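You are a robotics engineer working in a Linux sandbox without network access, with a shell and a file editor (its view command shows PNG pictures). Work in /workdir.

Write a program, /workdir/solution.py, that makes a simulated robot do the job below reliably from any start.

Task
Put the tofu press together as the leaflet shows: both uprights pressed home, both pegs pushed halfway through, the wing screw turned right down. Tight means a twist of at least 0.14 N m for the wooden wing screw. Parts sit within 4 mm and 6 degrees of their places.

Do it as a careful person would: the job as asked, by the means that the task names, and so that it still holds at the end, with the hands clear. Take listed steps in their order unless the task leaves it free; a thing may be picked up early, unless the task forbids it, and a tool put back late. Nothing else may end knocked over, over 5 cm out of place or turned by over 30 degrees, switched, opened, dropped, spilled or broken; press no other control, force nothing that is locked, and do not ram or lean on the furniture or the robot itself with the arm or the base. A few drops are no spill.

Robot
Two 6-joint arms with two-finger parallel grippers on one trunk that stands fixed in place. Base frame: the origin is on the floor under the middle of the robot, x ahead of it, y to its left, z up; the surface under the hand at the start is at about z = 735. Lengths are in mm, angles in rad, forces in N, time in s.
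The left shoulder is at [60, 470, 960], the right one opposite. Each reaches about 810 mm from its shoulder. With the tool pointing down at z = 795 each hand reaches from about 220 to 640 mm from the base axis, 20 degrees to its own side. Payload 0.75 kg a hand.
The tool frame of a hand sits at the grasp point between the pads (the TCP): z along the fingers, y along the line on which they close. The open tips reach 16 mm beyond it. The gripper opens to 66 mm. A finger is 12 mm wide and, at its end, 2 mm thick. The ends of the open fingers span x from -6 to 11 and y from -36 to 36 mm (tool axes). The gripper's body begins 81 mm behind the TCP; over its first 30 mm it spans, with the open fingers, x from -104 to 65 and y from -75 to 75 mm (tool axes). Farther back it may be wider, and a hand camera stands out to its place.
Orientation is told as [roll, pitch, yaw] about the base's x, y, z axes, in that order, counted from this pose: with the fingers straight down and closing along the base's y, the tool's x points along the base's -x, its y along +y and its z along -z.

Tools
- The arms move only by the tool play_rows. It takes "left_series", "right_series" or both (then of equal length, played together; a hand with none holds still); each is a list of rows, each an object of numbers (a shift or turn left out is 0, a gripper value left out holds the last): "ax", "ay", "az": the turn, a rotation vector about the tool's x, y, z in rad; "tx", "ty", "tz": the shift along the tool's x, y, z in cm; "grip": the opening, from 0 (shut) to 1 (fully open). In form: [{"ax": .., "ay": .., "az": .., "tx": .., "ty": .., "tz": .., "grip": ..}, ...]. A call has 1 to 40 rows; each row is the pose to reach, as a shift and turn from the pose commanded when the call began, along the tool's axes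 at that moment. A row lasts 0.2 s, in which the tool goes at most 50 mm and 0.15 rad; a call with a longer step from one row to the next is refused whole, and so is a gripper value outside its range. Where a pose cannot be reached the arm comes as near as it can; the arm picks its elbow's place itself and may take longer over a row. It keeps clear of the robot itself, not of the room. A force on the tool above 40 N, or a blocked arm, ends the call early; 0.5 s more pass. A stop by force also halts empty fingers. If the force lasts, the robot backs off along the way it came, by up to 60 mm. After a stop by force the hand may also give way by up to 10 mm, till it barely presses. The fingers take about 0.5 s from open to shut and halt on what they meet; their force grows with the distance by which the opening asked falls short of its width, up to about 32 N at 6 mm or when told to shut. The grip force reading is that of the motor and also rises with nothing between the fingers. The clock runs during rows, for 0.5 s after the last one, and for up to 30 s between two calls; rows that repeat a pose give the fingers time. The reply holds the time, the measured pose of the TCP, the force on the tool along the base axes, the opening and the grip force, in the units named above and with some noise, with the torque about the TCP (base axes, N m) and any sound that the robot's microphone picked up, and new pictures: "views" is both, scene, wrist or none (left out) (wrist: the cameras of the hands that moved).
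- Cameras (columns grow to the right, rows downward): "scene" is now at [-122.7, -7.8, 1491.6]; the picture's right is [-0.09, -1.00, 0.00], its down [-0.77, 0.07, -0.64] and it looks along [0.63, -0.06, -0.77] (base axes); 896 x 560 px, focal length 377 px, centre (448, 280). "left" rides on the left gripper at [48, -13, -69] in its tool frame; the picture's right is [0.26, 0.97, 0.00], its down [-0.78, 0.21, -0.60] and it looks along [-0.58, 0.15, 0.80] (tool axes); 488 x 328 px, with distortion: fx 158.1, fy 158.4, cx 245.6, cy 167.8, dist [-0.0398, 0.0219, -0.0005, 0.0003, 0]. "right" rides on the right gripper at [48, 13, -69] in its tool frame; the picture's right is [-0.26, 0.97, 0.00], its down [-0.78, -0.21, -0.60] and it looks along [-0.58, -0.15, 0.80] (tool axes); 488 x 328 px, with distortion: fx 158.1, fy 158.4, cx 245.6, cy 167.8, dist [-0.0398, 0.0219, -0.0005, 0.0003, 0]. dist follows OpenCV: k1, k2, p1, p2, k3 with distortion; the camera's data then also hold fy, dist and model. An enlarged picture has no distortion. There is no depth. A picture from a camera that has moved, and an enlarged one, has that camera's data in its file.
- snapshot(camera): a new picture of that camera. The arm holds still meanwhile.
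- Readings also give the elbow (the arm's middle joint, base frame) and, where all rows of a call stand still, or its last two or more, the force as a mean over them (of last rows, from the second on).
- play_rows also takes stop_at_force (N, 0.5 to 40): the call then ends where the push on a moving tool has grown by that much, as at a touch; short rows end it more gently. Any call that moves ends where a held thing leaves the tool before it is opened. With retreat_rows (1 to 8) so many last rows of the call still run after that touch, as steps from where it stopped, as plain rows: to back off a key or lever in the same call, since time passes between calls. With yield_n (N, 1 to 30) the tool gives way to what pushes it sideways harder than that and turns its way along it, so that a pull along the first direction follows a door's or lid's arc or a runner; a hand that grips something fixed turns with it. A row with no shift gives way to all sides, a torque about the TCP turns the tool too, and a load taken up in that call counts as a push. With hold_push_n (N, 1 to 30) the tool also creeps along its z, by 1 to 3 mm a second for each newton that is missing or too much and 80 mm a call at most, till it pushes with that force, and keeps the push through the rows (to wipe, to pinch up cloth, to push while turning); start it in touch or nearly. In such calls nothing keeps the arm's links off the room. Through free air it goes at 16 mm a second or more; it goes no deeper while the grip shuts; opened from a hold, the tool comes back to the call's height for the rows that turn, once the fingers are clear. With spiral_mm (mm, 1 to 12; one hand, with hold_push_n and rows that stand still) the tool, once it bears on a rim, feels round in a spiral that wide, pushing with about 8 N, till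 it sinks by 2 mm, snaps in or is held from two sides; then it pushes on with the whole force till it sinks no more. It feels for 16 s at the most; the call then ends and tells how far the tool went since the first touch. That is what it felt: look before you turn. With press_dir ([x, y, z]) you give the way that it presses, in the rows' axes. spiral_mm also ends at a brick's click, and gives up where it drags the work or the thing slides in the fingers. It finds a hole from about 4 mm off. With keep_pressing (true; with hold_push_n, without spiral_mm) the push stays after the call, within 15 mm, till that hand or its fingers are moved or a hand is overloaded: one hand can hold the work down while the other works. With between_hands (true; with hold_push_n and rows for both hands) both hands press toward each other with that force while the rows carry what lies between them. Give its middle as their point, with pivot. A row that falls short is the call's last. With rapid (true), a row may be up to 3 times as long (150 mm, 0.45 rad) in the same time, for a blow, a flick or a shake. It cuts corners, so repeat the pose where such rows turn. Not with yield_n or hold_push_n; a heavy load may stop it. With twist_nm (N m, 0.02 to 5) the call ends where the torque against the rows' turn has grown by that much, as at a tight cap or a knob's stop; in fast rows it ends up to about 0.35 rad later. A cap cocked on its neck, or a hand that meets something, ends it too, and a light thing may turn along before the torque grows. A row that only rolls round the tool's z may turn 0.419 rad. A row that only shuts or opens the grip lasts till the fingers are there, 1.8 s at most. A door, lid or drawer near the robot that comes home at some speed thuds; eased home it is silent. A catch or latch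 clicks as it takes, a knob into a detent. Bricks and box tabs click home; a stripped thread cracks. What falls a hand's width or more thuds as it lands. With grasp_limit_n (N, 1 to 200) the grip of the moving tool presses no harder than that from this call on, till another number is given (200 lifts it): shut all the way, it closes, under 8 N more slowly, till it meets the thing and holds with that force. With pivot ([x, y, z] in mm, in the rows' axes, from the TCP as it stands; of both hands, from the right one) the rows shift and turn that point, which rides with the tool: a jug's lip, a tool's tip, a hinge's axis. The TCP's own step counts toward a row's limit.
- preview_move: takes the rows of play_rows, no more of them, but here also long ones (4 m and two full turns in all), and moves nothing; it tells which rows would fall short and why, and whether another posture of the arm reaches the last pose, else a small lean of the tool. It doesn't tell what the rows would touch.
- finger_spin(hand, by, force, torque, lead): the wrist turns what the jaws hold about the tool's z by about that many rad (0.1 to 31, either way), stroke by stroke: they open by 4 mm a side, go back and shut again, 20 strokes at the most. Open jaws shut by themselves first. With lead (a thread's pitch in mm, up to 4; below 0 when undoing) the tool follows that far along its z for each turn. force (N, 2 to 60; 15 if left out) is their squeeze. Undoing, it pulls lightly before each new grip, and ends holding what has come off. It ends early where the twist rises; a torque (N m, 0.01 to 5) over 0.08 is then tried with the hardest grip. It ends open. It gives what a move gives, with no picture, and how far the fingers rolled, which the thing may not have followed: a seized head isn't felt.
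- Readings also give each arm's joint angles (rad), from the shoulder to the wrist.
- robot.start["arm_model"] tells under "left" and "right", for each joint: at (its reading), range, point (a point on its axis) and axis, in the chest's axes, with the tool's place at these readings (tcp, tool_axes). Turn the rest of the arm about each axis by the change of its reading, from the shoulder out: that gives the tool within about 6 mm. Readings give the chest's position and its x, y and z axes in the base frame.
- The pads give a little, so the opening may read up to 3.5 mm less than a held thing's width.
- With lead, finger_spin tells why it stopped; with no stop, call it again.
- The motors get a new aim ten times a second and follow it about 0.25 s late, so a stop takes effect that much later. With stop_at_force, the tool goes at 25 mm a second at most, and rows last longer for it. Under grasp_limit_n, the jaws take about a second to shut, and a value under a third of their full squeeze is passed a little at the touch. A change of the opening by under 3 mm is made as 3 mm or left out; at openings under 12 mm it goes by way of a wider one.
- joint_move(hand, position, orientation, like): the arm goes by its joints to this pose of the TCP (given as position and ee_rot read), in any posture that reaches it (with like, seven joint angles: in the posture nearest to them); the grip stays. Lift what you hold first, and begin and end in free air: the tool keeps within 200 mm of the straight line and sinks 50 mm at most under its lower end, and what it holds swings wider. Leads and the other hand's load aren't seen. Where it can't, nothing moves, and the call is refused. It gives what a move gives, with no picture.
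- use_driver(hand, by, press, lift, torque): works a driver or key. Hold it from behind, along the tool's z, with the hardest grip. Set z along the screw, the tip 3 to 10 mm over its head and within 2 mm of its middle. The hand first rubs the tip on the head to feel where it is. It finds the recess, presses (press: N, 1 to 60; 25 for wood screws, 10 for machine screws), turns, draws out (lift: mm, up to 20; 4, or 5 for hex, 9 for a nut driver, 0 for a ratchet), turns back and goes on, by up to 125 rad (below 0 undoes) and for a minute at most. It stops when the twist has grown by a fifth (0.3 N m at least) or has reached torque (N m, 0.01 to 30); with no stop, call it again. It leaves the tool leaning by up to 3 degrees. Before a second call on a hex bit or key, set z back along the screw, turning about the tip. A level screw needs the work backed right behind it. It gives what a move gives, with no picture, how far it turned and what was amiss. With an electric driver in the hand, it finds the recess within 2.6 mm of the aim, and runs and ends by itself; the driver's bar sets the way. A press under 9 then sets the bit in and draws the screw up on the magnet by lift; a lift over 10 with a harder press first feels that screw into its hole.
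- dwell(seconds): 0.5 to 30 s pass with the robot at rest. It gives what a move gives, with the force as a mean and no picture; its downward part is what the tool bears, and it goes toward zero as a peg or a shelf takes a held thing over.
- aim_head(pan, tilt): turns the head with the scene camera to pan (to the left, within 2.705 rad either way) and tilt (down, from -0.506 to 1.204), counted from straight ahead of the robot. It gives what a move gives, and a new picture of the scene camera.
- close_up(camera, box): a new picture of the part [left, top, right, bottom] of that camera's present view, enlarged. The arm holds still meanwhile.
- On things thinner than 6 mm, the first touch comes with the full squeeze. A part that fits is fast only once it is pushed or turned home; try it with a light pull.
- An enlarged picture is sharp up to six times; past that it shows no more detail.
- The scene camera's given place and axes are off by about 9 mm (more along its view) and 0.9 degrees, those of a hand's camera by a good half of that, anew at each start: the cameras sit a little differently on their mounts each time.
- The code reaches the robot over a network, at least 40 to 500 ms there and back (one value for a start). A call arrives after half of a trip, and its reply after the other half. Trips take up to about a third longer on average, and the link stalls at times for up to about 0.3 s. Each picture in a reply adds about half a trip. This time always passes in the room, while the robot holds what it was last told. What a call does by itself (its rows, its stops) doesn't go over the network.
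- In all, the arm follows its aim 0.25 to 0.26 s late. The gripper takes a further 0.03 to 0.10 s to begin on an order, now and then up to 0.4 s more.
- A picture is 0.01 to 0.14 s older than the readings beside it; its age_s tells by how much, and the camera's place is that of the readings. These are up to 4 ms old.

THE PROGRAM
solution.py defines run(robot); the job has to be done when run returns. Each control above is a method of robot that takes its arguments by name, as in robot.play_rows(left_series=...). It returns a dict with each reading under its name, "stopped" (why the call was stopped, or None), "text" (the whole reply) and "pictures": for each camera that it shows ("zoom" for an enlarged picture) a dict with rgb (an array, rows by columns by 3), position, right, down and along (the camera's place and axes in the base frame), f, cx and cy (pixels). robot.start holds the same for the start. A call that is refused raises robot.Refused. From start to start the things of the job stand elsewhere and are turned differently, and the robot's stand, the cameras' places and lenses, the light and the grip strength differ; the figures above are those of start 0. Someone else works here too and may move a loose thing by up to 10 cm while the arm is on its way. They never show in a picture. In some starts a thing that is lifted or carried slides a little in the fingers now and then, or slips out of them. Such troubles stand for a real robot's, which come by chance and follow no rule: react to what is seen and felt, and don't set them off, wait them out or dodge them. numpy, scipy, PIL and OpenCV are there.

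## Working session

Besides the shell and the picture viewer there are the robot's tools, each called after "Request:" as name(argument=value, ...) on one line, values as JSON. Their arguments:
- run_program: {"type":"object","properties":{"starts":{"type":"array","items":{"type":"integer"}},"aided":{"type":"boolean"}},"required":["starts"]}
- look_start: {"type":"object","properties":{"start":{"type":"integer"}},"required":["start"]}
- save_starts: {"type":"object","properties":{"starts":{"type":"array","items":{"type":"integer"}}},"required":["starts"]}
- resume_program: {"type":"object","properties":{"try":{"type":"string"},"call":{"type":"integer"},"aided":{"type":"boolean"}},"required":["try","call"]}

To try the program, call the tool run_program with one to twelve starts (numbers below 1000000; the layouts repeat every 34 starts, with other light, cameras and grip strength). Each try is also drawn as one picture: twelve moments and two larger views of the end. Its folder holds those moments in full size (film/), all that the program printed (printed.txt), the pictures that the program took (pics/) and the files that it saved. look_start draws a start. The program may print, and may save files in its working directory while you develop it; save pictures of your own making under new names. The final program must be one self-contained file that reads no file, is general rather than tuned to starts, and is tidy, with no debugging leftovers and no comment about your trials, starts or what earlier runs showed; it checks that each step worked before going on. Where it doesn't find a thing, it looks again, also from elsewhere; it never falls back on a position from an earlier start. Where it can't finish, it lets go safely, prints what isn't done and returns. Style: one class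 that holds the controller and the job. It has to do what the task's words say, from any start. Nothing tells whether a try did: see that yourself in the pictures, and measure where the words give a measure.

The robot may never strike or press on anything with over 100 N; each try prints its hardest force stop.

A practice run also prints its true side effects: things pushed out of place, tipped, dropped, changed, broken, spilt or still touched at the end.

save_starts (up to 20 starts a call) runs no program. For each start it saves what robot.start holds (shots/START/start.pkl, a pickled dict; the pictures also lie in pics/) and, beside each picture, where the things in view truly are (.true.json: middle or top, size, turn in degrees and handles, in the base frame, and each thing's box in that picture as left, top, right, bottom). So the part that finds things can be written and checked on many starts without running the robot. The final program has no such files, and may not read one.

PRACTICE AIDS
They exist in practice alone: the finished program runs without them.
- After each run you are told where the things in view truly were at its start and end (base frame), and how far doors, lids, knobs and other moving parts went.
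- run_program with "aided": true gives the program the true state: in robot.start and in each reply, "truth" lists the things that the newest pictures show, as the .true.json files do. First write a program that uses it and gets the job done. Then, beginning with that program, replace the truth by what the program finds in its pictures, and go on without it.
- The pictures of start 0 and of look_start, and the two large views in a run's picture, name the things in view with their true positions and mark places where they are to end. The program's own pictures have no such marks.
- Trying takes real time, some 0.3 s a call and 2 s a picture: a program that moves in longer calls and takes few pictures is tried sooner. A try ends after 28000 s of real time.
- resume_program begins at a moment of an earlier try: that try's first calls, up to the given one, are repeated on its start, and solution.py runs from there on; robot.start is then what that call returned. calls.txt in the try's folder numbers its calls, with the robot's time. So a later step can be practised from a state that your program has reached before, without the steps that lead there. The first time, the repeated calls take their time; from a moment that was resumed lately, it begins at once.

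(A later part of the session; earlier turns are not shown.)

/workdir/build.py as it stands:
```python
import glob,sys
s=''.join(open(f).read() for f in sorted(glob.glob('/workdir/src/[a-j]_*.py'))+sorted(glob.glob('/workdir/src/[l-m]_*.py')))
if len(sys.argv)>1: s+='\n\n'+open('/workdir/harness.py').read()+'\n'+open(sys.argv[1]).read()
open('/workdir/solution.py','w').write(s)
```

```bash
cd /workdir; cat src/f_plan*; cat rp.py; sed -n 1,400p src/m_run.py
```

```text
# ---------------------------------------------------------------- room to move, and ways to hold

def clearance(points, radii, solids, cap=30.0):
    """How far balls at points (any leading axes) stay from the solids, up to cap."""
    flat = np.asarray(points, np.float32).reshape(-1, 3)
    radii = np.broadcast_to(radii, np.shape(points)[:-1]).reshape(-1)
    out = np.full(len(flat), cap, np.float32)
    if not len(flat):
        return out.reshape(np.shape(points)[:-1])
    x, y, z = np.ascontiguousarray(flat.T)
    room = radii + np.float32(cap)
    bounds = np.einsum("nij,nj->ni", np.abs(solids.axes), solids.half)
    low, high = flat.min(0) - room.max(), flat.max(0) + room.max()
    for k in np.nonzero(((solids.centre + bounds > low) & (solids.centre - bounds < high)).all(1))[0]:
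        centre, bound = solids.centre[k].astype(np.float32), bounds[k].astype(np.float32)
        near = np.nonzero(np.abs(z - centre[2]) - room < bound[2])[0]
        near = near[np.abs(y[near] - centre[1]) - room[near] < bound[1]]
        near = near[np.abs(x[near] - centre[0]) - room[near] < bound[0]]
        local = (flat[near] - centre) @ solids.axes[k]
        over = np.abs(local) - solids.half[k]
        if solids.round[k]:
            over[:, 0], over[:, 1] = np.hypot(local[:, 0], local[:, 1]) - solids.half[k, 0], -1e3
        distance = np.linalg.norm(np.maximum(over, 0), axis=1) + np.minimum(over.max(1), 0)
        out[near] = np.minimum(out[near], distance - radii[near])
    return out.reshape(np.shape(points)[:-1])


def carry_all(poses, points):
    return points @ np.swapaxes(poses[..., :3, :3], -1, -2) + poses[..., None, :3, 3]


def hand_room(tools, openings, solids, cap=8.0):
    """The least clearance of the hand at each of these tool poses, with its opening there."""
    shut = hand_shape(0).balls
    spacing = np.outer(np.sign(shut[:, 1]) * (shut[:, 2] > -80), Y) / 2
    balls = shut[:, :3] + np.asarray(openings, float)[..., None, None] * spacing
    return clearance(carry_all(tools, balls), shut[:, 3], solids, cap).min(-1)


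def backed(tools, distance):
    """Tool poses drawn back along their own fingers."""
    return tools @ pose(-distance * Z)


def manner(angle=0.0, short=0.0, play=np.inf, slack=0.0, cost=0.0):
    """A way to take a grasp: with the hand leaning along the line on which it closes, so many mm short,
    opened by no more than play beyond the width, and with some slack in its clearance."""
    lean = pose(PAD - short * Z, turn(angle * X)) @ pose(-PAD)
    return Record(angle=abs(angle), lean=lean, play=play, slack=slack, cost=cost)


MANNERS = [manner(), manner(12 * DEG, 4, cost=4), manner(-12 * DEG, 4, cost=4),
           manner(play=8, cost=4), manner(short=4.5, play=8, slack=1.2, cost=6),
           manner(21 * DEG, 4, cost=9), manner(-21 * DEG, 4, cost=9)]


def opening_for(kind, way):
    """How far the fingers open to take each of a kind's grasps in this manner."""
    return np.minimum(np.minimum(kind.openings, kind.widths + way.play) + 30 * way.angle, FULL_OPENING)


def round_pinches(levels, width, cost):
    return [((0, 0, z), turn(a * Z) @ X, width, cost(z)) for z in levels for a in np.arange(12) * np.pi / 12]


def new_kind(name, shape, pinches, rests, twins=2, pale=False):
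    """A kind of part. A pinch is the middle between the pads, the line on which they close, the
    width and a cost; a rest is a turn in which it may lie; twins counts its like turns about z."""
    tools, widths, plays, costs = [], [], [], []
    for point, axis, width, cost, *play in pinches:
        start = Z if abs(axis[2]) < 0.5 else X
        for y in (np.array(axis), -np.array(axis)):
            for z in turn(np.arange(36)[:, None] * np.pi / 18 * y) @ start:
                axes = np.c_[np.cross(y, z), y, z]
                tools.append(pose(point - axes @ PAD, axes))
                widths.append(width)
                plays.append(min(play[0] if play else 16.0, FULL_OPENING - width))
                costs.append(cost)
    tools, widths, plays, costs = (np.array(v, float) for v in (tools, widths, plays, costs))
    solids = solids_of([frame(pose(), shape=shape)])
    way_in = np.stack([backed(tools, d) for d in (0, 12, 25)], 1)
    keep = ((hand_room(way_in, (widths + plays)[:, None], solids).min(1) > 0.4)
            & (hand_room(tools, widths + 1.5, solids) > -0.2))
    return Record(name=name, shape=shape, pale=pale, rests=rests,
                  grasps=tools[keep], widths=widths[keep], openings=(widths + plays)[keep], costs=costs[keep],
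                  twins=np.array([pose(axes=turn(2 * np.pi * k / twins * Z)) for k in range(twins)]))


def tilted(rolls, tilts):
    """Rests of a part that is first rolled about its z and then tipped over, in degrees."""
    return [turn(t * DEG * Y) @ turn(r * DEG * Z) for r in rolls for t in tilts]


def peg_kind():
    """Grasps in which the hand's camera sees the peg's free end endways on cost more."""
    pinches = round_pinches([-34, -30, -9, 9, 30, 34], 8, lambda z: 0.6 * (abs(z) > 32))
    peg = new_kind("peg", peg_shape(), pinches, tilted([0], [90]), 24)
    pads, eyes = carry_all(peg.grasps, np.array([PAD, HAND_CAMERA])).transpose(1, 0, 2)
    sights = unit(eyes + 40 * np.sign(pads[:, 2:]) * Z)
    peg.costs += 10 * np.maximum(0.55 - np.linalg.norm(sights[:, :2], axis=1), 0)
    return peg


def kinds_of_part():
    long_pinches = [((0, y, z), X, 10, abs(y) / 60 + (z < 20)) for y in (-48, -25, 0, 25, 48) for z in (21, -21)]
    long_pinches += [((0, 76 * k, z), X, 10, 1.8) for k in (-1, 1) for z in (20, -14)]
    long_pinches += [((x, 77.7 * k, 27), Y, 14.6, 5.0, 4.0) for k in (-1, 1) for x in (-4, 4)]
    short_pinches = [((0, y, z), X, 10, abs(y) / 50 + (z > 0)) for y in (-32, -16, 0, 16, 32) for z in (-18, 18)]
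    short_pinches += [((0, y, -23), X, 10, 0.7 + abs(y) / 50) for y in (-58, -28, -14, 0, 14, 28, 58)]
    short_pinches += [((x, 62.8 * k, 22), Y, 14.3, 6.0, 4.0) for k in (-1, 1) for x in (-4, 4)]
    plate_pinches = round_pinches([9, 13], 21.6, lambda z: (z - 9) / 5)
    plate_pinches += [((x, y, -14), Z, 9.7, 3) for x, y in ((32, 0), (-32, 0), (0, 47), (0, -47))]
    upright_pinches = [((0, 0, z), axis, width, abs(z + 5) / 50) for z in (-38, -22, -6, 10)
                       for axis, width in ((X, 32), (Y, 26))]
    upright_pinches += [((0, 0, z), axis, width, z / 60) for z in (38, 60) for axis, width in ((X, 24), (Y, 18))]
    beam_pinches = [((0, y, 2 * (axis is X)), axis, width, abs(y) / 30) for y in (-75, -50, -25, 0, 25, 50, 75)
                    for axis, width in ((X, 44), (Z, 24))]
    screw_pinches = [((0, y, 27), X, 14, abs(y) / 20) for y in (-15, 0, 15)] + [((0, 0, 27), Y, 54, 1.5)]
    screw_pinches += round_pinches([1.8], 28, lambda z: 1.0) + round_pinches([-12], 18.2, lambda z: 0.5)
    side_rests = tilted([0], [0, 50, 73, 90, 107, 130, 180])
    return Record(
        long=new_kind("long side", side_shape(85, 66, NOTCH_Y, 3, (-45, -15, 15, 45), (9, -13)),
                      long_pinches, side_rests, pale=True),
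        short=new_kind("short side", side_shape(70, 60, GROOVE_X, -1, (-30, -10, 10, 30), (-6, 16)),
                       short_pinches, side_rests, pale=True),
        plate=new_kind("plate", plate_shape(), plate_pinches,
                       tilted([0], [0, 138]) + tilted([90], [149]), pale=True),
        block=new_kind("block", block_shape(), round_pinches([-14, 0, 15], 44, lambda z: abs(z) / 40),
                       tilted([0], [0, 90, 180]), 24),
        upright=new_kind("upright", upright_shape(), upright_pinches,
                         tilted([90], [0, 78, 90, 102]) + tilted([0], [78, 90, 102])),
        beam=new_kind("beam", beam_shape(), beam_pinches, tilted([0], [0, 90])),
        peg=peg_kind(),
        screw=new_kind("wing screw", screw_shape(), screw_pinches,
                       tilted([0], [88, 103]) + tilted([-25, 25], [115]) + tilted([-60, 60, 90], [125])
                       + tilted([0], [180]), 24))
exec(open('/workdir/prof.py').read().split("if __name__")[0])
def pics(run):
    L=[l.split() for l in open(f'/workdir/runs/{run}/calls.txt') if l[0].isdigit()];ns=[int(l[0]) for l in L if l[-1]=='close_up']
    fs=sorted(glob.glob(f'/workdir/runs/{run}/pics/*zoom.png'),key=lambda f:int(f.split('/')[-1].split('_')[0]))
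    print(len(ns),len(fs));return dict(zip(ns,[f[:-4] for f in fs]))
def at(c,log,n):
    for m,side,q0,t,q,*_ in log:
        if m<=n: a=c.arms[side=='right'];a.q=q
    for a in c.arms: c.pose_arm(a)
def feedpics(c,P,ns):
    it=iter(ns);c.picture=lambda eye,*a,**k:new_view(load(P[next(it)]),eye)

    # ------------------------------------------------------------ after trouble

    def forget(self, part):
        if part.step:
            part.step.part = None
        self.parts = [other for other in self.parts if other is not part]

    def back_out(self, arm, step):
        """Draws a held part out of its place, or away from whatever else it is near."""
        misfit = self.misfit(arm.held, step)
        if misfit.aside < 15 and misfit.out < step.entry + 15:
            self.slide(arm, shifted(arm.tool.local, (misfit.out - step.entry - 20) * self.way_in(step)), 5.0)
        else:
            self.withdraw(arm)

    def sits_well(self, arm):
        """Finds how a part now sits in the fingers, which it may have swung in; tells whether it could."""
        part = arm.held
        views = [self.picture(eye, self.outline(part), 30) for eye in (arm.eye, self.head)]
        swings = [pose(PAD, turn(angle * DEG * Y)) @ pose(-PAD) @ part.local for angle in (0, -25, 25, -55, 55)]
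        return self.best_match(views, part, swings, swinging(part, 6, 10)) > 0.58 and self.holds_firmly(arm)

    def review_base(self, views):
        """Seeks the base, more and more widely, till it matches well."""
        start, best = self.base.local.copy(), (0.5, None)
        for shift in (2, 7, 15, 35, 60):
            share = self.best_match(views, self.base, [start, self.base.local.copy()], sliding(shift, min(0.5 * shift, 12)))
            if share > best[0] + 0.03:
                best = (share, self.base.local)
            if share > 0.76:
                break
        self.base.local = start if best[1] is None else best[1]
        if best[1] is None:
            raise Trouble("the base is not in sight")

    def review_place(self, step):
        """Looks whether a step's part is in its place, whatever was believed."""
        part = step.part or self.new_part(step.kind, step.home)
        if not step.part:
            part.parent, part.home = self.base, step.home
            self.parts.append(part)
        outs = {step.lasts[0], self.misfit(part, step).out if step.part else step.lasts[-1]}
        yaws = range(0, 180, 30) if step.kind is self.kinds.screw else [0]
        starts = [part.local] + [inverse(self.base.local) @ self.goal(step, out) @ pose(axes=turn(yaw * DEG * Z))
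                                 for yaw in yaws for out in outs]
        views = [self.picture(self.head, self.outline(part), 25)]
        if self.best_match(views, part, starts, self.wandering(part, 5, 10)) > (0.62 if step.part else 0.7):
            part.step, step.part = step, part
            part.home = min(step.home @ part.kind.twins, key=lambda home: length(gap(home, part.local)[3:]))
        else:
            self.forget(part)

    def review(self, views, step):
        """Checks the loose parts against these pictures, and seeks those that are gone. One that was
        on its way in and is found nowhere else for certain may have dropped into its place."""
        for part in [part for part in self.parts if part.parent is None]:
            start, doubt = part.local.copy(), part.doubt + self.wandering(part, 1.5, 2)
            result = self.match(views, [part], [part], [start], [doubt])
            part.local, part.doubt = start, doubt
            if result.seen(part) > 8 and result.share(part) < 0.5:
                self.forget(part)
        empty_handed = not any(arm.held for arm in self.arms)
        if empty_handed and step.part:
            self.review_place(step)
        self.find_parts(views)
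        doubtful = [part for part in self.parts if part.kind is step.kind and not part.step
                    and (part.merit < 0.55 or self.on_base(part))]
        if empty_handed and step.begun and not step.part and (doubtful or self.missing(step.kind)):
            self.review_place(step)
            if self.missing(step.kind) < 0:
                self.forget(min(doubtful, key=lambda part: part.merit))

    def recover(self, step, thorough):
        """Frees the hands and looks at everything anew. When thorough, or where the step's part is
        not found, that is also done from above with the hands' cameras."""
        for arm in sorted(self.arms, key=lambda arm: bool(arm.held)):
            if arm.held and arm.held.step:
                self.let_go(arm)
            elif arm.held and arm.opening < 2.5:
                self.forget(arm.held)
                arm.held = None
            if arm.held:
                arm.held.width = min(arm.held.width, arm.opening + 2)
                self.back_out(arm, step)
                if not self.sits_well(arm) or thorough:
                    self.lay_aside(arm, step)
            else:
                self.withdraw(arm)
                self.park(arm)
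        views = self.survey()
        self.review_base(views)
        self.review(views, step)
        for arm in self.arms:
            if not any(hand.held for hand in self.arms) and (thorough or self.missing(step.kind)):
                self.review(self.overlook(arm), step)
                self.park(arm)

    # ------------------------------------------------------------ the job

    def prepare(self):
        """Finds the kit and its parts, and learns how far off the arms' readings are."""
        self.lay_out_steps()
        for arm in self.arms:
            self.sync(arm, self.rest_pose(arm))
        views = self.find_kit(0.0, 0.85) or self.find_kit(0.12, 0.75) or self.find_kit(-0.12, 0.95)
        if not views:
            raise Trouble("the press's base was not found")
        self.find_parts(views)
        self.note_clutter(views)
        for arm in self.arms:
            self.calibrate(arm)
            self.park(arm)

    def complete(self, step):
        """Does what is left to do of a step, and checks that its part is home."""
        kind, kinds, arms = step.kind, self.kinds, []
        if not step.part:
            self.sounds, arms = [], [self.fetch(step)]
            self.put(arms[0], step)
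            if kind is kinds.upright:
                self.press(arms[0], step, world(step.part)[:3, 3], 23)
            self.let_go(arms[0])
            if among(kind, (kinds.short, kinds.plate)) and self.misfit(step.part, step).out > 4:
                self.follow_fall(arms[0], step)
        part = step.part
        for mends in range(4):
            if kind is kinds.peg:
                if arms:
                    self.park(arms.pop())
                self.bed_in(step)
            if self.look_at(arms, part, step).share(part) < 0.62 and (arms or kind is kinds.peg):
                raise Trouble(f"the {part.name} is not clearly seen in its place")
            misfit = self.misfit(part, step)
            if misfit.aside > 4.5 or misfit.askew > 15 * DEG or misfit.lag > step.entry - 1.5:
                break
            if kind is kinds.screw:
                return self.wind_down(step)
            near = abs(misfit.out if kind is kinds.peg else misfit.lag) < 2.0 + 0.4 * mends and misfit.askew < 5 * DEG
            if near and (kind is not kinds.upright or self.snapped() or mends > 1):
                return
            if mends < 3 and (kind is kinds.peg or misfit.lag > -2):
                arms = [self.push_through(step) if kind is kinds.peg else self.tamp(step)]
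            elif arms:
                self.park(arms.pop())
        attach(part, None)
        part.step = step.part = None
        raise Trouble(f"the {part.name} does not sit in its place")

    def carry_out(self, step):
        self.failures, step.done = [], False
        for attempt in range(10):
            try:
                if attempt:
                    self.recover(step, attempt % 4 == 0)
                self.complete(step)
                step.done = True
                return
            except (Trouble, self.robot.Refused) as trouble:
                print(f"{step.name}: {trouble}")
        raise Trouble(f"the {step.name} could not be fitted")

    def clear_hands(self):
        """Lets go of whatever is held, safely, and takes the arms out of the way."""
        for arm in sorted(self.arms, key=lambda arm: bool(arm.held)):
            try:
                if arm.held and arm.held.step:
                    self.let_go(arm)
                elif arm.held and arm.opening > 2.5:
                    arm.held.width = arm.opening
                    step = next(step for step in self.steps if not step.done)
                    self.back_out(arm, step)
                    self.lay_aside(arm, step)
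                arm.held = None
                self.withdraw(arm)
                self.park(arm)
            except (Trouble, self.robot.Refused) as trouble:
                print(trouble)

    def last_look(self):
        """Checks, with the hands clear, that the parts that can be seen have stayed in their places."""
        parts = [step.part for step in self.steps if step.done]
        for part in parts:
            part.doubt = part.doubt + self.wandering(part, 1.0, 1.0)
        seen = self.look([], parts, np.vstack([self.outline(part) for part in parts]))
        for part in parts:
            misfit = self.misfit(part, part.step)
            if seen.seen(part) > 8 and (seen.share(part) < 0.3 or np.hypot(misfit.out, misfit.aside) > 4):
                part.step.done = False

    def run(self):
        try:
            self.prepare()
            for step in self.steps:
                self.carry_out(step)
            self.clear_hands()
            for step in self.steps:
                if step.kind is self.kinds.peg:
                    self.carry_out(step)
            self.clear_hands()
            self.last_look()
        except (Trouble, self.robot.Refused) as trouble:
            print(trouble)
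            if self.base:
                self.clear_hands()
        left = [step.name for step in self.steps if not step.done]
        print("Not done: " + ", ".join(left) if left else "The tofu press is put together.")


def run(robot):
    TofuPress(robot).run()
```

```bash
cd /workdir; ls runs/043_start261 runs/043_start261/looks | head -120; tail -40 runs/043_start261/printed.txt
```

```text
runs/043_start261:
calls.txt
ck_101.pkl
ck_113.pkl
ck_147.pkl
ck_176.pkl
ck_205.pkl
ck_220.pkl
ck_252.pkl
ck_266.pkl
ck_302.pkl
ck_317.pkl
ck_34.pkl
ck_345.pkl
ck_358.pkl
ck_368.pkl
ck_378.pkl
ck_395.pkl
ck_405.pkl
ck_415.pkl
ck_425.pkl
ck_442.pkl
ck_46.pkl
ck_68.pkl
ck_79.pkl
film
film.png
looks
pics
printed.txt
solution.py

runs/043_start261/looks:
0017.jpg
0019.jpg
0021.jpg
0028.jpg
0030.jpg
0032.jpg
0038.jpg
0041.jpg
0046.jpg
0050.jpg
0054.jpg
0064.jpg
0068.jpg
0071.jpg
0074.jpg
0079.jpg
0082.jpg
0086.jpg
0097.jpg
0101.jpg
0104.jpg
0108.jpg
0113.jpg
0116.jpg
0120.jpg
0127.jpg
0137.jpg
0143.jpg
0147.jpg
0151.jpg
0154.jpg
0159.jpg
0165.jpg
0170.jpg
0179.jpg
0183.jpg
0188.jpg
0195.jpg
0201.jpg
0205.jpg
0209.jpg
0213.jpg
0220.jpg
0224.jpg
0228.jpg
0237.jpg
0248.jpg
0252.jpg
0256.jpg
0260.jpg
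0266.jpg
0270.jpg
0274.jpg
0283.jpg
0292.jpg
0298.jpg
0302.jpg
0308.jpg
0311.jpg
0317.jpg
0320.jpg
0324.jpg
0333.jpg
0338.jpg
0345.jpg
0350.jpg
0353.jpg
0356.jpg
0360.jpg
0363.jpg
0366.jpg
0370.jpg
0373.jpg
0376.jpg
0380.jpg
0383.jpg
0386.jpg
0391.jpg
0393.jpg
0397.jpg
0400.jpg
0403.jpg
0407.jpg
0410.jpg
0413.jpg
0417.jpg
0420.jpg
  look 410 all 0.75 base 0.89 0.6/0.2 | tool 0.3/0.1
  find 413 upright [199.8 342.  753.7] [-0.2  1.  -0.1] 0.91
  plan upright left cost inf way 0.0 direct True w32.0 pad [  0.   0. -38.] tilt 86 (0.3s)
  forget upright
right upright: no upright is in sight that could be taken
== ck 415 trouble t=760.0 real=1112
  best_match 417 base 0.84
  find 417 upright NONE
  look 420 all 0.75 base 0.90 0.5/0.2 | tool 0.3/0.1
  find 423 upright [200.  342.  753.7] [-0.2  1.  -0.1] 0.93
  plan upright left cost inf way 0.0 direct True w32.0 pad [  0.   0. -38.] tilt 86 (0.4s)
  forget upright
right upright: no upright is in sight that could be taken
== ck 425 trouble t=781.2 real=1142
  best_match 427 base 0.84
  find 427 upright NONE
  look 430 all 0.76 base 0.90 0.4/0.2 | tool 0.3/0.1
  find 433 upright [200.3 341.8 753.6] [-0.2  1.  -0.1] 0.92
  look 438 all 0.80 base 0.77 0.2/0.1 | tool 0.7/0.2
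  plan upright left cost inf way 0.0 direct True w32.0 pad [  0.   0. -38.] tilt 86 (0.4s)
  forget upright
right upright: no upright is in sight that could be taken
== ck 442 trouble t=817.5 real=1188
  best_match 444 base 0.84
  find 444 upright NONE
  look 447 all 0.75 base 0.88 0.3/0.3 | tool 0.2/0.1
  find 450 upright [200.1 341.7 753.8] [-0.2  1.  -0.1] 0.93
  plan upright left cost inf way 0.0 direct True w32.0 pad [  0.   0. -38.] tilt 86 (0.3s)
  forget upright
right upright: no upright is in sight that could be taken
the right upright could not be fitted
Not done: right upright, beam, left peg, right peg, wing screw
 END far long side: out -0.8 lag -0.5 aside 0.4 askew 0.4
 END near long side: out -1.0 lag -0.8 aside 0.9 askew 0.2
 END left short side: out -0.8 lag -0.7 aside 0.3 askew 0.7
 END right short side: out -0.6 lag -0.5 aside 0.8 askew 0.5
 END plate: out -0.7 lag -0.0 aside 2.9 askew 0.7
 END block: out -1.5 lag -1.5 aside 0.3 askew 0.1
 END left upright: out -0.3 lag -0.3 aside 0.3 askew 0.9
base [441.2 -19.6 771. ] 0.7 t=840.0 calls 452 real=1219
```

View /workdir/runs/043_start261/looks/0403.jpg

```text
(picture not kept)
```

```bash
cd /workdir; cat src/h_arm.py; grep -n "def trunk_shape" -A22 src/c_parts.py; cat prof.py | head -30
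```

```text
class Trouble(Exception):
    """A step did not work out; the job may try it again."""


class TofuPress:
    """Finds the parts, plans how to hold and pass them, and builds the press step by step."""

    def __init__(self, robot):
        self.robot = robot
        self.kinds = kinds_of_part()
        self.arms = [self.new_arm(side, robot.start) for side in ("left", "right")]
        self.trunk = frame(pose(), shape=trunk_shape([arm.shoulder for arm in self.arms]))
        self.guard = frame(pose(), self.trunk, guard_shape())
        self.lenses = {name: Record(f=p["f"], centre=np.array([p["cx"], p["cy"]]),
                                    size=np.array(np.shape(p["rgb"])[1::-1]))
                       for name, p in robot.start["pictures"].items()}
        self.head = self.base = self.board = self.table = None
        self.parts, self.steps, self.sounds, self.failures = [], [], [], []
        self.tight = False
        self.take(robot.start)

    # ------------------------------------------------------------ where the arms truly are
    # An arm's error is 6 joint offsets, a shift of its shoulder and a 6-fold local remainder.

    LOCAL_DOUBT = np.diag(np.r_[[0.9] * 3, [0.25 * DEG] * 3] ** 2)

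    def new_arm(self, side, start):
        arm = arm_geometry(start["arm_model"][side], start["chest position"])
        arm.side, arm.held, arm.opening = side, None, FULL_OPENING
        arm.q = arm.aim = np.delete(start[side + "_joint angles"], 2)
        arm.bias = np.zeros((2, 6))
        arm.error = np.zeros(15)
        arm.doubt = np.diag(np.r_[np.array([1.2, 1.2, 1.2, 2.2, 2.2, 2.2]) * DEG, 9, 9, 4, np.zeros(6)] ** 2)
        arm.doubt[9:, 9:] = self.LOCAL_DOUBT
        arm.tool = frame(pose(), shape=hand_shape(FULL_OPENING))
        arm.eye = frame(inverse(read_pose(start, side)) @ camera_pose(start["pictures"][side]), arm.tool, name=side)
        arm.links = [frame(pose(), shape=link_shape(48, length(arm.upper))),
                     frame(pose(), shape=link_shape(40, arm.fore))]
        return arm

    def other(self, arm):
        return self.arms[arm is self.arms[0]]

    def take(self, reply):
        """Brings both arms up to date with the readings of a reply."""
        for arm in self.arms:
            counted = np.delete(reply[arm.side + "_joint angles"], 2)
            weights = np.r_[[1 / 0.1] * 3, [1 / 0.0005] * 3]
            miss = gap(forward(arm, counted)[0], read_pose(reply, arm.side))
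            rows = np.vstack([jacobian(arm, counted) * weights[:, None], np.eye(6) / 0.003])
            q = counted + np.linalg.lstsq(rows, np.r_[miss * weights, np.zeros(6)], rcond=None)[0]
            fading = np.r_[np.ones(9), np.ones(6) * np.exp(-length(q - arm.q) / 0.5)]
            arm.error, arm.doubt = arm.error * fading, arm.doubt * np.outer(fading, fading)
            arm.doubt[9:, 9:] += (1 - fading[-1] ** 2) * self.LOCAL_DOUBT
            arm.q, arm.opening = q, float(reply[arm.side + "_finger_gap"])
            arm.force = np.array(reply[arm.side + "_wrist_force"], float)
            arm.torque = np.array(reply[arm.side + "_wrist_torque"], float)
            self.pose_arm(arm)
        self.sounds += [line for line in reply["text"].splitlines() if line.startswith("heard")]
        return reply

    def pose_arm(self, arm):
        self.trunk.local = pose(np.mean([each.error[6:9] for each in self.arms], axis=0))
        arm.tool.local = self.true_pose(arm, arm.q)
        arm.tool.shape = hand_shape(round(max(arm.opening, 0.0)))
        _, spins, points = forward(arm, arm.q + arm.error[:6])
        for link, a, b in zip(arm.links, (1, 2), (2, 3)):
            along = unit(points[b] - points[a])
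            link.local = pose(points[a] + arm.error[6:9], np.c_[np.cross(spins[1], along), spins[1], along])

    def true_pose(self, arm, q):
        return nudge(shifted(forward(arm, q + arm.error[:6])[0], arm.error[6:9]), arm.error[9:])

    def posture(self, arm, tool, near=None):
        """The readings at which the tool truly has this pose."""
        q = backward(arm, shifted(nudge(tool, -arm.error[9:]), -arm.error[6:9]))[0] - arm.error[:6]
        return q if near is None else near + (q - near + np.pi) % (2 * np.pi) - np.pi

    def error_rows(self, arm):
        return np.c_[jacobian(arm, arm.q + arm.error[:6]), np.eye(6)[:, :3], np.eye(6)]

    def tool_doubt(self, arm):
        rows = self.error_rows(arm)
        return rows @ arm.doubt @ rows.T

    def correct(self, arm, covariance):
        """Takes the tool's pose as a fit has left it into the arm's error."""
        seen, before = arm.tool.local, self.tool_doubt(arm)
        gain = arm.doubt @ self.error_rows(arm).T @ np.linalg.inv(before)
        for _ in range(3):
            arm.error = arm.error + gain @ gap(self.true_pose(arm, arm.q), seen)
        arm.doubt = arm.doubt - gain @ (before - covariance) @ gain.T
        arm.doubt = (arm.doubt + arm.doubt.T) / 2
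        arm.doubt[9:, 9:] += 0.05 * self.LOCAL_DOUBT
        self.pose_arm(arm)

    # ------------------------------------------------------------ moving

    STIFFNESS = np.array([80, 280, 280, 57, 100, 16]) * 1000.0

    def lag(self, arm, q, sense):
        """How far the joints come to rest from their aim: they sag, and friction holds them back."""
        points = forward(arm, q)[2]
        far = length((points[3] - points[1])[:2]) / 550
        sag = np.array([0, 23 * far, 7, 0, 4, 0]) / 1000
        friction = np.array([1.2, 6 + 9 * far, 7, 3, 2, 3]) / 1000
        return sag - sense * friction + (arm.bias[0] * (1 - sense) + arm.bias[1] * (1 + sense)) / 2

    def play(self, arm, aims, paces, **options):
        """Leads the motors through these aims, each at so many mm a row."""
        stations, here = [], arm.aim
        for aim, pace in zip(aims, np.broadcast_to(paces, len(aims))):
            aim = np.clip(aim, arm.limits[:, 0] + 0.02, arm.limits[:, 1] - 0.02)
            line = forward(arm, np.linspace(here, aim, 9))[0]
            steps = np.array([gap(a, b) for a, b in zip(line, line[1:])])
            longest = 8 * max(np.linalg.norm(steps[:, :3], axis=1).max(),
                              330 * np.linalg.norm(steps[:, 3:], axis=1).max())
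            stations += list(np.linspace(here, aim, int(longest / pace) + 2)[1:])
            here = aim
        opening = options.pop("opening", None)
        for first in range(0, len(stations), 39):
            batch = stations[first:first + 39]
            changes = inverse(forward(arm, arm.aim)[0]) @ forward(arm, np.array(batch))[0]
            rows = [dict(zip(("tx", "ty", "tz", "ax", "ay", "az"),
                             np.r_[c[:3, 3] / 10, turn_of(c[:3, :3])].tolist())) for c in changes]
            if opening is not None:
                rows.append({**rows[-1], "grip": float(opening / FULL_OPENING)})
            reply = self.take(self.robot.play_rows(**{arm.side + "_series": rows}, **options))
            cause = reply["stopped"] or next((reply[key] for key in reply if "out of reach" in key), None)
            arm.aim = self.idle_aim(arm) if cause else batch[-1]
            if cause:
                raise Trouble(f"the {arm.side} arm was stopped: {cause}")
            if arm.held and arm.opening < max(arm.held.width - 6, 2.5):
                raise Trouble(f"the {arm.held.name} has slipped")

    def idle_aim(self, arm):
        """The aim at which the arm stays where it is and presses on nothing."""
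        return arm.q - self.lag(arm, arm.q, np.zeros(6))

    def follow(self, arm, postures, pace=25.0, free=True, **options):
        """Takes the joints through these postures, making up for sag and friction. In free air it
        learns from what is left over, and ends with the aims where the joints do not creep."""
        aims, paces, here, last = [], [], arm.q, None
        for q, speed in zip(postures, np.broadcast_to(pace, len(postures))):
            sense = np.clip((q - here) / 0.002, -1, 1)
            if last is None or np.abs(sense - last)[:3].max() > 0.9:
                aims.append(here - self.lag(arm, here, sense))
                paces.append(45)
            aims.append(q - self.lag(arm, q, sense))
            paces.append(speed)
            here, last = q, sense
        ending = [aims[-1]] + [aims[-1], here - self.lag(arm, here, last * [1, 0.4, 0.4, 1, 1, 1])] * free
        self.play(arm, aims + ending, paces + [45] * len(ending), **options)
        if free:
            left = np.clip(arm.q - here, -0.012, 0.012) * [0.5, 0.7, 0.6, 0.3, 0.4, 0.3]
            arm.bias += left * np.clip(np.abs(last) * [0.7 - 0.3 * last, 0.7 + 0.3 * last], 0, 1)
            arm.bias = np.clip(arm.bias, -0.03, 0.03)

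    def slide(self, arm, target, pace=8.0, free=True):
        """Moves the tool along a straight line to a pose."""
        step = gap(arm.tool.local, target)
        count = int(max(length(step[:3]) / 12, length(step[3:]) / 0.08)) + 1
        postures = [arm.q]
        for k in range(count):
            postures.append(self.posture(arm, nudge(arm.tool.local, step * (k + 1) / count), postures[-1]))
        self.follow(arm, postures[1:], pace, free)

    def misplaced(self, arm, target, points):
        """How far points that ride with the tool are from where the target pose has them."""
        return carry(target, points) - carry(arm.tool.local, points)

    def settle(self, arm, target, tolerance=1.0, points=(PAD,), loose=None, tries=6, pace=8.0):
        """Moves to a pose and corrects till the points are there. It is less strict along loose, and
        with each further try."""
        for k in range(tries):
            self.slide(arm, target, pace)
            miss = self.misplaced(arm, target, points)
            if loose is not None:
                miss = miss - 0.85 * np.outer(miss @ loose, loose)
            if np.linalg.norm(miss, axis=1).max() < tolerance * (1 + 0.2 * k):
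                return True
        return False

    def bear(self, arm, tool, point, force):
        """Aims the motors so that the tool, stopped at this pose, exerts a force at a point."""
        q = self.posture(arm, tool, arm.q)
        rows = jacobian(arm, q)
        yielding = rows.T @ np.r_[force, np.cross(point - tool[:3, 3], force)] / self.STIFFNESS
        sense = np.linalg.solve(rows, np.r_[force, 0, 0, 0])
        sense = np.clip(4 * sense / np.abs(sense).max(), -1, 1)
        self.play(arm, [q - self.lag(arm, q, sense) + yielding] * 4, 4.0)

    def grip(self, arm, opening):
        row = {"grip": float(np.clip(opening / FULL_OPENING, 0, 1))}
        self.take(self.robot.play_rows(**{arm.side + "_series": [row] * 2}))

    def obstacles(self, arm=None, without=()):
        """The solids that an arm must keep clear of."""
        nodes = [self.trunk, self.guard, self.table, self.board, self.base] + self.parts
        if arm is not None:
            nodes += [self.other(arm).tool] + self.other(arm).links
            without = (*without, arm.held)
        return solids_of([n for n in nodes if not among(n, without)])

    def room_along(self, arm, postures, solids):
        tools = forward(arm, postures + arm.error[:6])[0]
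        tools[:, :3, 3] += arm.error[6:9]
        room = hand_room(tools, arm.opening, solids, 40.0)
        if arm.held:
            skin = carry(arm.held.local, arm.held.shape.skin)
            room = np.minimum(room, clearance(carry_all(tools, skin), 0, solids, 40.0).min(1))
        return room, tools[:, :3, 3]

    def best_way(self, arm, ending, margin):
        """The lowest way to these last postures that keeps hand and load a margin clear of everything."""
        solids, best = self.obstacles(arm), None
        lift = np.array([0, -1.0, 0, 0, 0, 0])
        ways = [(0, 0)] + [(a, b) for a in (0.06, 0.14, 0.24, 0.38, 0.55) for b in (0.06, 0.14, 0.24, 0.38, 0.55)]
        for up, down in sorted(ways, key=sum):
            corners = [arm.q] + [arm.q + up * lift, ending[0] + down * lift] * bool(up) + ending
            line = np.vstack([np.linspace(a, b, int(length(b - a) / 0.03) + 2) for a, b in zip(corners, corners[1:])])
            room, places = self.room_along(arm, line, solids)
            gone = np.r_[0, np.cumsum(np.linalg.norm(np.diff(places, axis=0), axis=1))]
            wanted = np.minimum(room[0] + 0.12 * gone, room[-1] + 0.12 * (gone[-1] - gone)).clip(None, margin + 2) - 2
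            lack = (wanted - room).max()
            if best is None or lack < best.lack - 1:
                best = Record(lack=lack, corners=corners[1:], room=(room - np.minimum(wanted, 2)).min())
            if lack <= 0:
                break
        return best

    def travel(self, arm, goal, margin=28.0):
        """Goes to a posture from above or, where that way is narrow, along the fingers."""
        way = self.best_way(arm, [goal], margin)
        before = backed(self.true_pose(arm, goal), 45)
        if way.lack > 5 and np.isfinite(self.strain(arm, [self.true_pose(arm, goal), before])):
            other = self.best_way(arm, [self.posture(arm, before, goal), goal], margin)
            way = other if other.lack < way.lack - 3 else way
        if way.room < -3:
            raise Trouble(f"the {arm.side} arm has no free way")
        shares = [0.7, 1.0, 0.7, 0.7] if len(way.corners) > 2 else [0.9, 0.7]
        self.follow(arm, way.corners, np.array(shares[:len(way.corners)]) * (34 if arm.held else 44))

    def withdraw(self, arm):
        """Draws a hand out of whatever it is near, by the way with the most room."""
        solids = self.obstacles(arm)
        ways = [-arm.tool.local[:3, 2], Z, unit(Z - arm.tool.local[:3, 2]), -X]
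        lines = [np.array([self.posture(arm, shifted(arm.tool.local, d * way), arm.q) for d in (0, 8, 16, 28, 45)])
                 for way in ways]
        rooms = [self.room_along(arm, line, solids)[0] for line in lines]
        if rooms[0][0] < 20:
            merits = [np.minimum(room, 3).sum() + 0.02 * room[-1] for room in rooms]
            self.follow(arm, lines[int(np.argmax(merits))][1:], 8.0)

    def rest_pose(self, arm):
        return pose(arm.shoulder + [240, 130 * np.sign(arm.shoulder[1]), 90], TOOL_DOWN)

    def sync(self, arm, tool):
        """Goes to a pose by the joints, after which the motors' aim is known exactly."""
        aim = backward(arm, tool)[0]
        self.take(self.robot.joint_move(
            hand=arm.side, position=tool[:3, 3].tolist(), like=np.insert(aim, 2, 0).tolist(),
            orientation=Rotation.from_matrix(tool[:3, :3] @ TOOL_DOWN).as_euler("xyz").tolist()))
        arm.aim = aim

    def park(self, arm):
        rest = self.rest_pose(arm)
        if length(arm.q - backward(arm, rest)[0]) > 0.15:
            self.travel(arm, backward(arm, rest)[0])
            self.sync(arm, rest)
183:def trunk_shape(shoulders):
184-    s = new_shape()
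185-    add_solid(s, (-400, -700, 780), (148, 700, 915))
186-    for x, y, z in shoulders:
187-        add_solid(s, (x - 100, y - 100, 780), (x + 100, y + 100, z - 25), round_=True)
188-    return finished(s)
189-
190-
191-def guard_shape():
192-    """The room before the trunk into which the robot does not let its arms go."""
193-    s = new_shape()
194-    add_solid(s, (-400, -700, 600), (165, 700, 824))
195-    return finished(s)
exec(open('/workdir/dev.py').read())
from PIL import Image
def load(f):
    d={k:np.array(v) if isinstance(v,list) else v for k,v in json.load(open(f+'.json')).items()};d['rgb']=np.array(Image.open(f+'.png'));return d
def ck(f):
    n,d=pickle.load(open('/workdir/runs/'+f,'rb'));c=TofuPress.__new__(TofuPress);vars(c).update(d);c.guard=frame(pose(),c.trunk,guard_shape());c.trunk.local=pose(np.mean([a.error[6:9] for a in c.arms],0));return c
if __name__=='__main__':
    c=ck('024_start18/ck_906.pkl');fs=sorted(glob.glob('runs/024_start18/pics/*zoom.png'));print([f[-12:-9] for f in fs])
    import cProfile,pstats
    q=[load(f[:-4]) for f in fs[8:10]];arm=c.arms[1];st=c.steps[11]
    arm.tool.local=camera_pose(q[0])@inverse(arm.eye.local);arm.q=backward(arm,arm.tool.local)[0];c.pose_arm(arm);arm.held=None
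    c.picture=lambda eye,*a,**k:new_view(q[eye is c.head],eye)
    p=cProfile.Profile();p.enable();r=c.look([arm],[st.part],None);p.disable();print(r.share(c.base),r.share(st.part),sum(len(g.pixels) for g in r.groups),len(r.groups))
    pstats.Stats(p).sort_stats('cumtime').print_stats(22)
```

```bash
cd /workdir; export OMP_NUM_THREADS=1 OPENBLAS_NUM_THREADS=1; python3 build.py; cat offplan.py; grep -n "find .* upright" runs/043_start261/printed.txt | head; cat shots/23/*.true.json 2>/dev/null | head -5; ls shots/23 shots/23/pics; sed -n 1,140p src/l_job.py
```

```text
exec(open('/workdir/dev.py').read())
def truth(s):
    th=[]
    for c in ['scene','left','right']:
        for t in json.load(open(f'/workdir/shots/{s}/pics/000_{c}.true.json'))['things']:
            if not any(u['name']==t['name'] and u['centre']==t['centre'] for u in th): th.append(t)
    return th
_K=kinds_of_part();kinds_of_part=lambda:_K
def setup(s):
    st=pickle.load(open(f'/workdir/shots/{s}/start.pkl','rb'));c=TofuPress(Record(start=st));th=truth(s)
    b=[t for t in th if t['name']=='long mould side'];B=[max(t['centre'][0] for t in b)-85,b[0]['centre'][1]-300,771]
    c.base=frame(pose(B),shape=base_shape());c.board=frame(pose(),c.base,board_shape());c.table=frame(pose(),c.base,table_shape(np.full(100,130)));k=c.kinds
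    stowed = [(k.long, pose((x, 300, 9))) for x in (30, 85)]+[(k.short, pose((x, 300, 6), turn(np.pi*X))) for x in (-30, -85)]+[(k.peg, pose((-155, y, -10), turn(np.pi / 2 * Y))) for y in (-200, -255)]
    c.parts=[c.new_part(a,c.base.local@p) for a,p in stowed]
    N={'press upright':k.upright,'pressing plate':k.plate,'pressure block':k.block,'press beam':k.beam,'wooden wing screw':k.screw}
    for t in th:
        if t['name'] in N:
            R=turn((t['yaw']+90)*DEG*Z)
            if t['tilt']: R=R@turn(t['tilt']*DEG*Y)
            if t['name']=='press upright' and t['tilt']: R=turn(t['yaw']*DEG*Z)@turn(t['tilt']*DEG*Y)@turn(np.pi/2*Z)
            c.parts.append(c.new_part(N[t['name']],pose(t['centre'],R)))
    for a in c.arms: a.q=backward(a,c.rest_pose(a))[0];c.pose_arm(a)
    c.lay_out_steps();return c,B
if __name__=='__main__':
  for s in map(int,sys.argv[1:]):
    c,B=setup(s);t0=time.time();o=f'{s} {B[:2]}'
    for st in c.steps:
        ps=[p for p in c.parts if p.kind is st.kind and not p.step]
        if not ps: o+=' ?';continue
        plans=[(c.plan_pick(p,st),p) for p in ps];pl,p=min(plans,key=lambda a:a[0].cost)
        k=p.kind;g=k.grasps[pl.index];v=c.values(p,st)[pl.arm.side][pl.index]
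        tilt=np.arccos(-(world(p)@g)[2,2])/DEG
        o+=f" | {st.name[:9]} {pl.arm.side[0]}{pl.cost:.0f} w{k.widths[pl.index]:.0f} t{tilt:.0f}"+(f' M{MANNERS.index(pl.way) if 0 else pl.way.cost}' if pl.way.cost else '')
        if not pl.direct:
            l0=p.local;p.local=inverse(g);p.parent=pl.arm.tool;p.width=k.widths[pl.index];p.opening=k.openings[pl.index]
            try:
                m=c.plan_meeting(pl.arm,p,st)
                if m is None: raise Trouble
                o+=f" H{m.cost:.0f} w{k.widths[m.index]:.0f}"+('' if np.isfinite(c.values(p,st)[c.other(pl.arm).side][m.index]) else ' BRIDGE')
            except Trouble: o+=' NOMEET'
            p.parent=None
        p.local=c.goal(st);p.home=st.home;p.step=st;st.part=p
    print(o,round(time.time()-t0),flush=True)
3:  find 9 upright [235.8 423.6 759.5] [ 1.  -0.3  0. ] 0.92
4:  find 10 upright NONE
159:  find 350 upright NONE
161:  find 356 upright [199.7 341.9 753.7] [-0.2  1.  -0.1] 0.91
167:  find 360 upright NONE
169:  find 366 upright [199.9 342.  753.6] [-0.2  1.  -0.1] 0.92
175:  find 370 upright NONE
177:  find 376 upright [199.2 342.3 753.7] [-0.2  1.  -0.1] 0.92
183:  find 380 upright NONE
185:  find 386 upright [199.9 341.7 754. ] [-0.2  1.  -0.1] 0.92
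shots/23:
pics
start.pkl

shots/23/pics:
000_left.json
000_left.png
000_left.true.json
000_right.json
000_right.png
000_right.true.json
000_scene.json
000_scene.png
000_scene.true.json

    # ------------------------------------------------------------ taking and passing

    def reach(self, arm, tool, tolerance, tries):
        """Settles at a pose. It will do if the robot, to guard its body, halts the hand just short of it."""
        try:
            self.settle(arm, tool, tolerance, tries=tries, pace=10.0)
        except Trouble as trouble:
            miss = self.misplaced(arm, tool, [PAD])[0] @ tool[:3, :3]
            if "body" not in str(trouble) or length(miss / [6, 4, 8]) > 1:
                raise

    def close_on(self, arm, part, index, way=MANNERS[0], giver=None, again=False):
        """Brings the hand to a grasp by sight and shuts it; again tells that it has just let go there."""
        kind, arms = part.kind, [arm] + [giver] * bool(giver)
        grasp, opening = kind.grasps[index] @ way.lean, opening_for(kind, way)[index]
        if abs(opening - arm.opening) > 3:
            self.grip(arm, opening)
        self.travel(arm, self.posture(arm, backed(world(part) @ grasp, 32 if again else 45)), 6.0 if again else 28.0)
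        for back, leeway in ((0, 9),) if again else ((22, 14), (0, 5)):
            pad = carry(world(part) @ grasp, PAD)
            seen = self.look(arms, [part] * (not giver), self.outline(part, pad, 100))
            if seen.share(part) < 0.45 or length(carry(world(part) @ grasp, PAD) - pad) > leeway:
                raise Trouble(f"the {kind.name} is not where it was")
            self.reach(arm, backed(world(part) @ grasp, back), 2.0 if back else 1.0 + 0.3 * again, 2 if back else 4)
        lying = inverse(arm.tool.local) @ world(part)
        self.grip(arm, 0)
        if not -6 < arm.opening - kind.widths[index] < 3 + 30 * way.angle * bool(part.step):
            self.grip(arm, opening)
            raise Trouble(f"the fingers missed the {kind.name}")
        meant = pose(-PAD) @ inverse(kind.grasps[index])
        off = gap(np.eye(4), pose(-PAD) @ lying @ inverse(meant)) * [1, 0, 1, 0, 1, 0]
        part.width, part.widest, arm.held = kind.widths[index], opening_for(kind, manner(way.angle))[index], part
        if part.step and kind is self.kinds.screw:
            return
        part.local, part.parent = pose(PAD) @ nudge(np.eye(4), off) @ meant, arm.tool
        part.doubt = pivoting(part, PAD, (1.2, 0.7, 1.2), (1.5 + 0.4 * way.angle / DEG, 2.5, 1.5))

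    def let_go(self, arm, back=45.0):
        """Opens the fingers as far as there is room, and draws them back."""
        part, arm.held = arm.held, None
        if part.parent is arm.tool:
            attach(part, self.base if part.step else None)
            part.doubt = np.linalg.inv(spread(1.5, 1.5))
        way = np.array([backed(arm.tool.local, d) for d in (0, 12, 25)])
        openings = np.minimum(arm.opening + 1 + np.array([RELEASE, 10, 14, 20]), part.widest)
        solids = self.obstacles(arm, [part])
        rooms = np.array([hand_room(way, opening, solids, 3.0).min() for opening in openings])
        self.play(arm, [self.idle_aim(arm)] * 3, 20, opening=openings[np.argmax(rooms + 0.02 * openings)])
        line = [self.posture(arm, backed(way[0], d), arm.q) for d in (6, 12, 22, back)]
        self.follow(arm, line, (4.0, 4.0, 8.0, 12.0))

    def on_base(self, part):
        return self.over_base(world(part)[:3, 3])

    def holds_firmly(self, arm):
        """Whether the fingers meet the held part with their pads, and not only with their very tips."""
        pads = np.mgrid[-1:9:3, 0:1, -8:17:2].reshape(3, -1).T.astype(float)
        ends = carry(arm.tool.local, pads + np.multiply.outer((-1, 1), arm.opening / 2 * Y)[:, None])
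        gaps = clearance(ends, 0, solids_of([arm.held])).mean(0)
        return gaps.min() < 2.0 and pads[gaps < gaps.min() + 0.8, 2].min() < (11 if arm.held.width > 9 else 13)

    def pick(self, part, plan, step):
        arm, lift = plan.arm, max(32.0, (step.entry + 10) * self.on_base(part))
        self.failures.append(world(part) @ part.kind.grasps[plan.index] @ plan.way.lean)
        self.close_on(arm, part, plan.index, plan.way)
        self.slide(arm, shifted(arm.tool.local, lift * Z))
        if self.look([arm], [], self.outline(part)).share(part) < 0.58 or not self.holds_firmly(arm):
            raise Trouble(f"the {part.name} does not sit in the fingers as it should")
        self.failures.pop()

    def pass_on(self, giver, step):
        """Passes the held part to the other hand or, failing that, lays it down. Tells who holds it."""
        part, taker = giver.held, self.other(giver)
        meeting = self.plan_meeting(giver, part, step)
        if meeting is None:
            self.lay_aside(giver, step)
            return None
        self.travel(giver, self.posture(giver, meeting.place @ inverse(part.local)))
        self.close_on(taker, part, meeting.index, giver=giver)
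        self.let_go(giver)
        self.park(giver)
        return taker

    def take_up(self, step):
        """Picks up the handiest part for this step, though first one that lies on the base."""
        options = [(self.plan_pick(part, step), part) for part in self.parts
                   if part.kind is step.kind and not part.step]
        options = [(plan.cost - 50 * self.on_base(part), plan, part) for plan, part in options]
        cost, plan, part = min(options, key=lambda option: option[0], default=(np.inf, None, None))
        if not np.isfinite(cost):
            for _, _, part in options:
                self.forget(part)
            raise Trouble(f"no {step.kind.name} is in sight that could be taken")
        self.park(self.other(plan.arm))
        self.pick(part, plan, step)
        return plan.arm if plan.direct else self.pass_on(plan.arm, step)

    def fetch(self, step):
        """Gets a part for this step into a hand that can set it in."""
        arm = next((arm for arm in self.arms if arm.held), None)
        for _ in range(6):
            if arm is None:
                arm = self.take_up(step)
            elif np.isfinite(self.plan_put(arm, step).cost):
                return arm
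            else:
                arm = self.pass_on(arm, step)
        raise Trouble(f"no hand gets a good hold of the {step.kind.name}")

    def lay_aside(self, arm, step):
        """Lays the held part on the board and lets go of it."""
        tool = self.plan_rest(arm, step)
        self.travel(arm, self.posture(arm, shifted(tool, 40 * Z)))
        self.slide(arm, tool, 5.0, free=False)
        self.let_go(arm)
        self.park(arm)

    # ------------------------------------------------------------ setting in

    def plan_put(self, arm, step):
        part = arm.held
        costs = self.put_costs(arm, part, step, inverse(part.local)[None], np.array([part.width]), 1.5)[0]
        twin, last = np.unravel_index(costs.argmin(), costs.shape)
        return Record(cost=costs.min(), twin=part.kind.twins[twin], last=step.lasts[last])

    def way_in(self, step):
        return self.base.local[:3, :3] @ step.way

    def misfit(self, part, step):
        """How far a part is short of home in the middle and where it lags most, how far to the side
        of its way, and by what angle askew."""
        here, way, goal = world(part), self.way_in(step), self.goal(step)
        off = min((gap(here, goal @ twin) for twin in part.kind.twins), key=lambda s: length(s[3:]))
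        if len(part.kind.twins) > 2:
            off[3:] -= here[:3, 2] * (here[:3, 2] @ off[3:])
        lags = np.cross(off[3:], self.leading(part, step) @ here[:3, :3].T) @ way
        return Record(out=off[:3] @ way, lag=off[:3] @ way + lags.max(), askew=length(off[3:]),
                      aside=length(off[:3] - way * (off[:3] @ way)))
```

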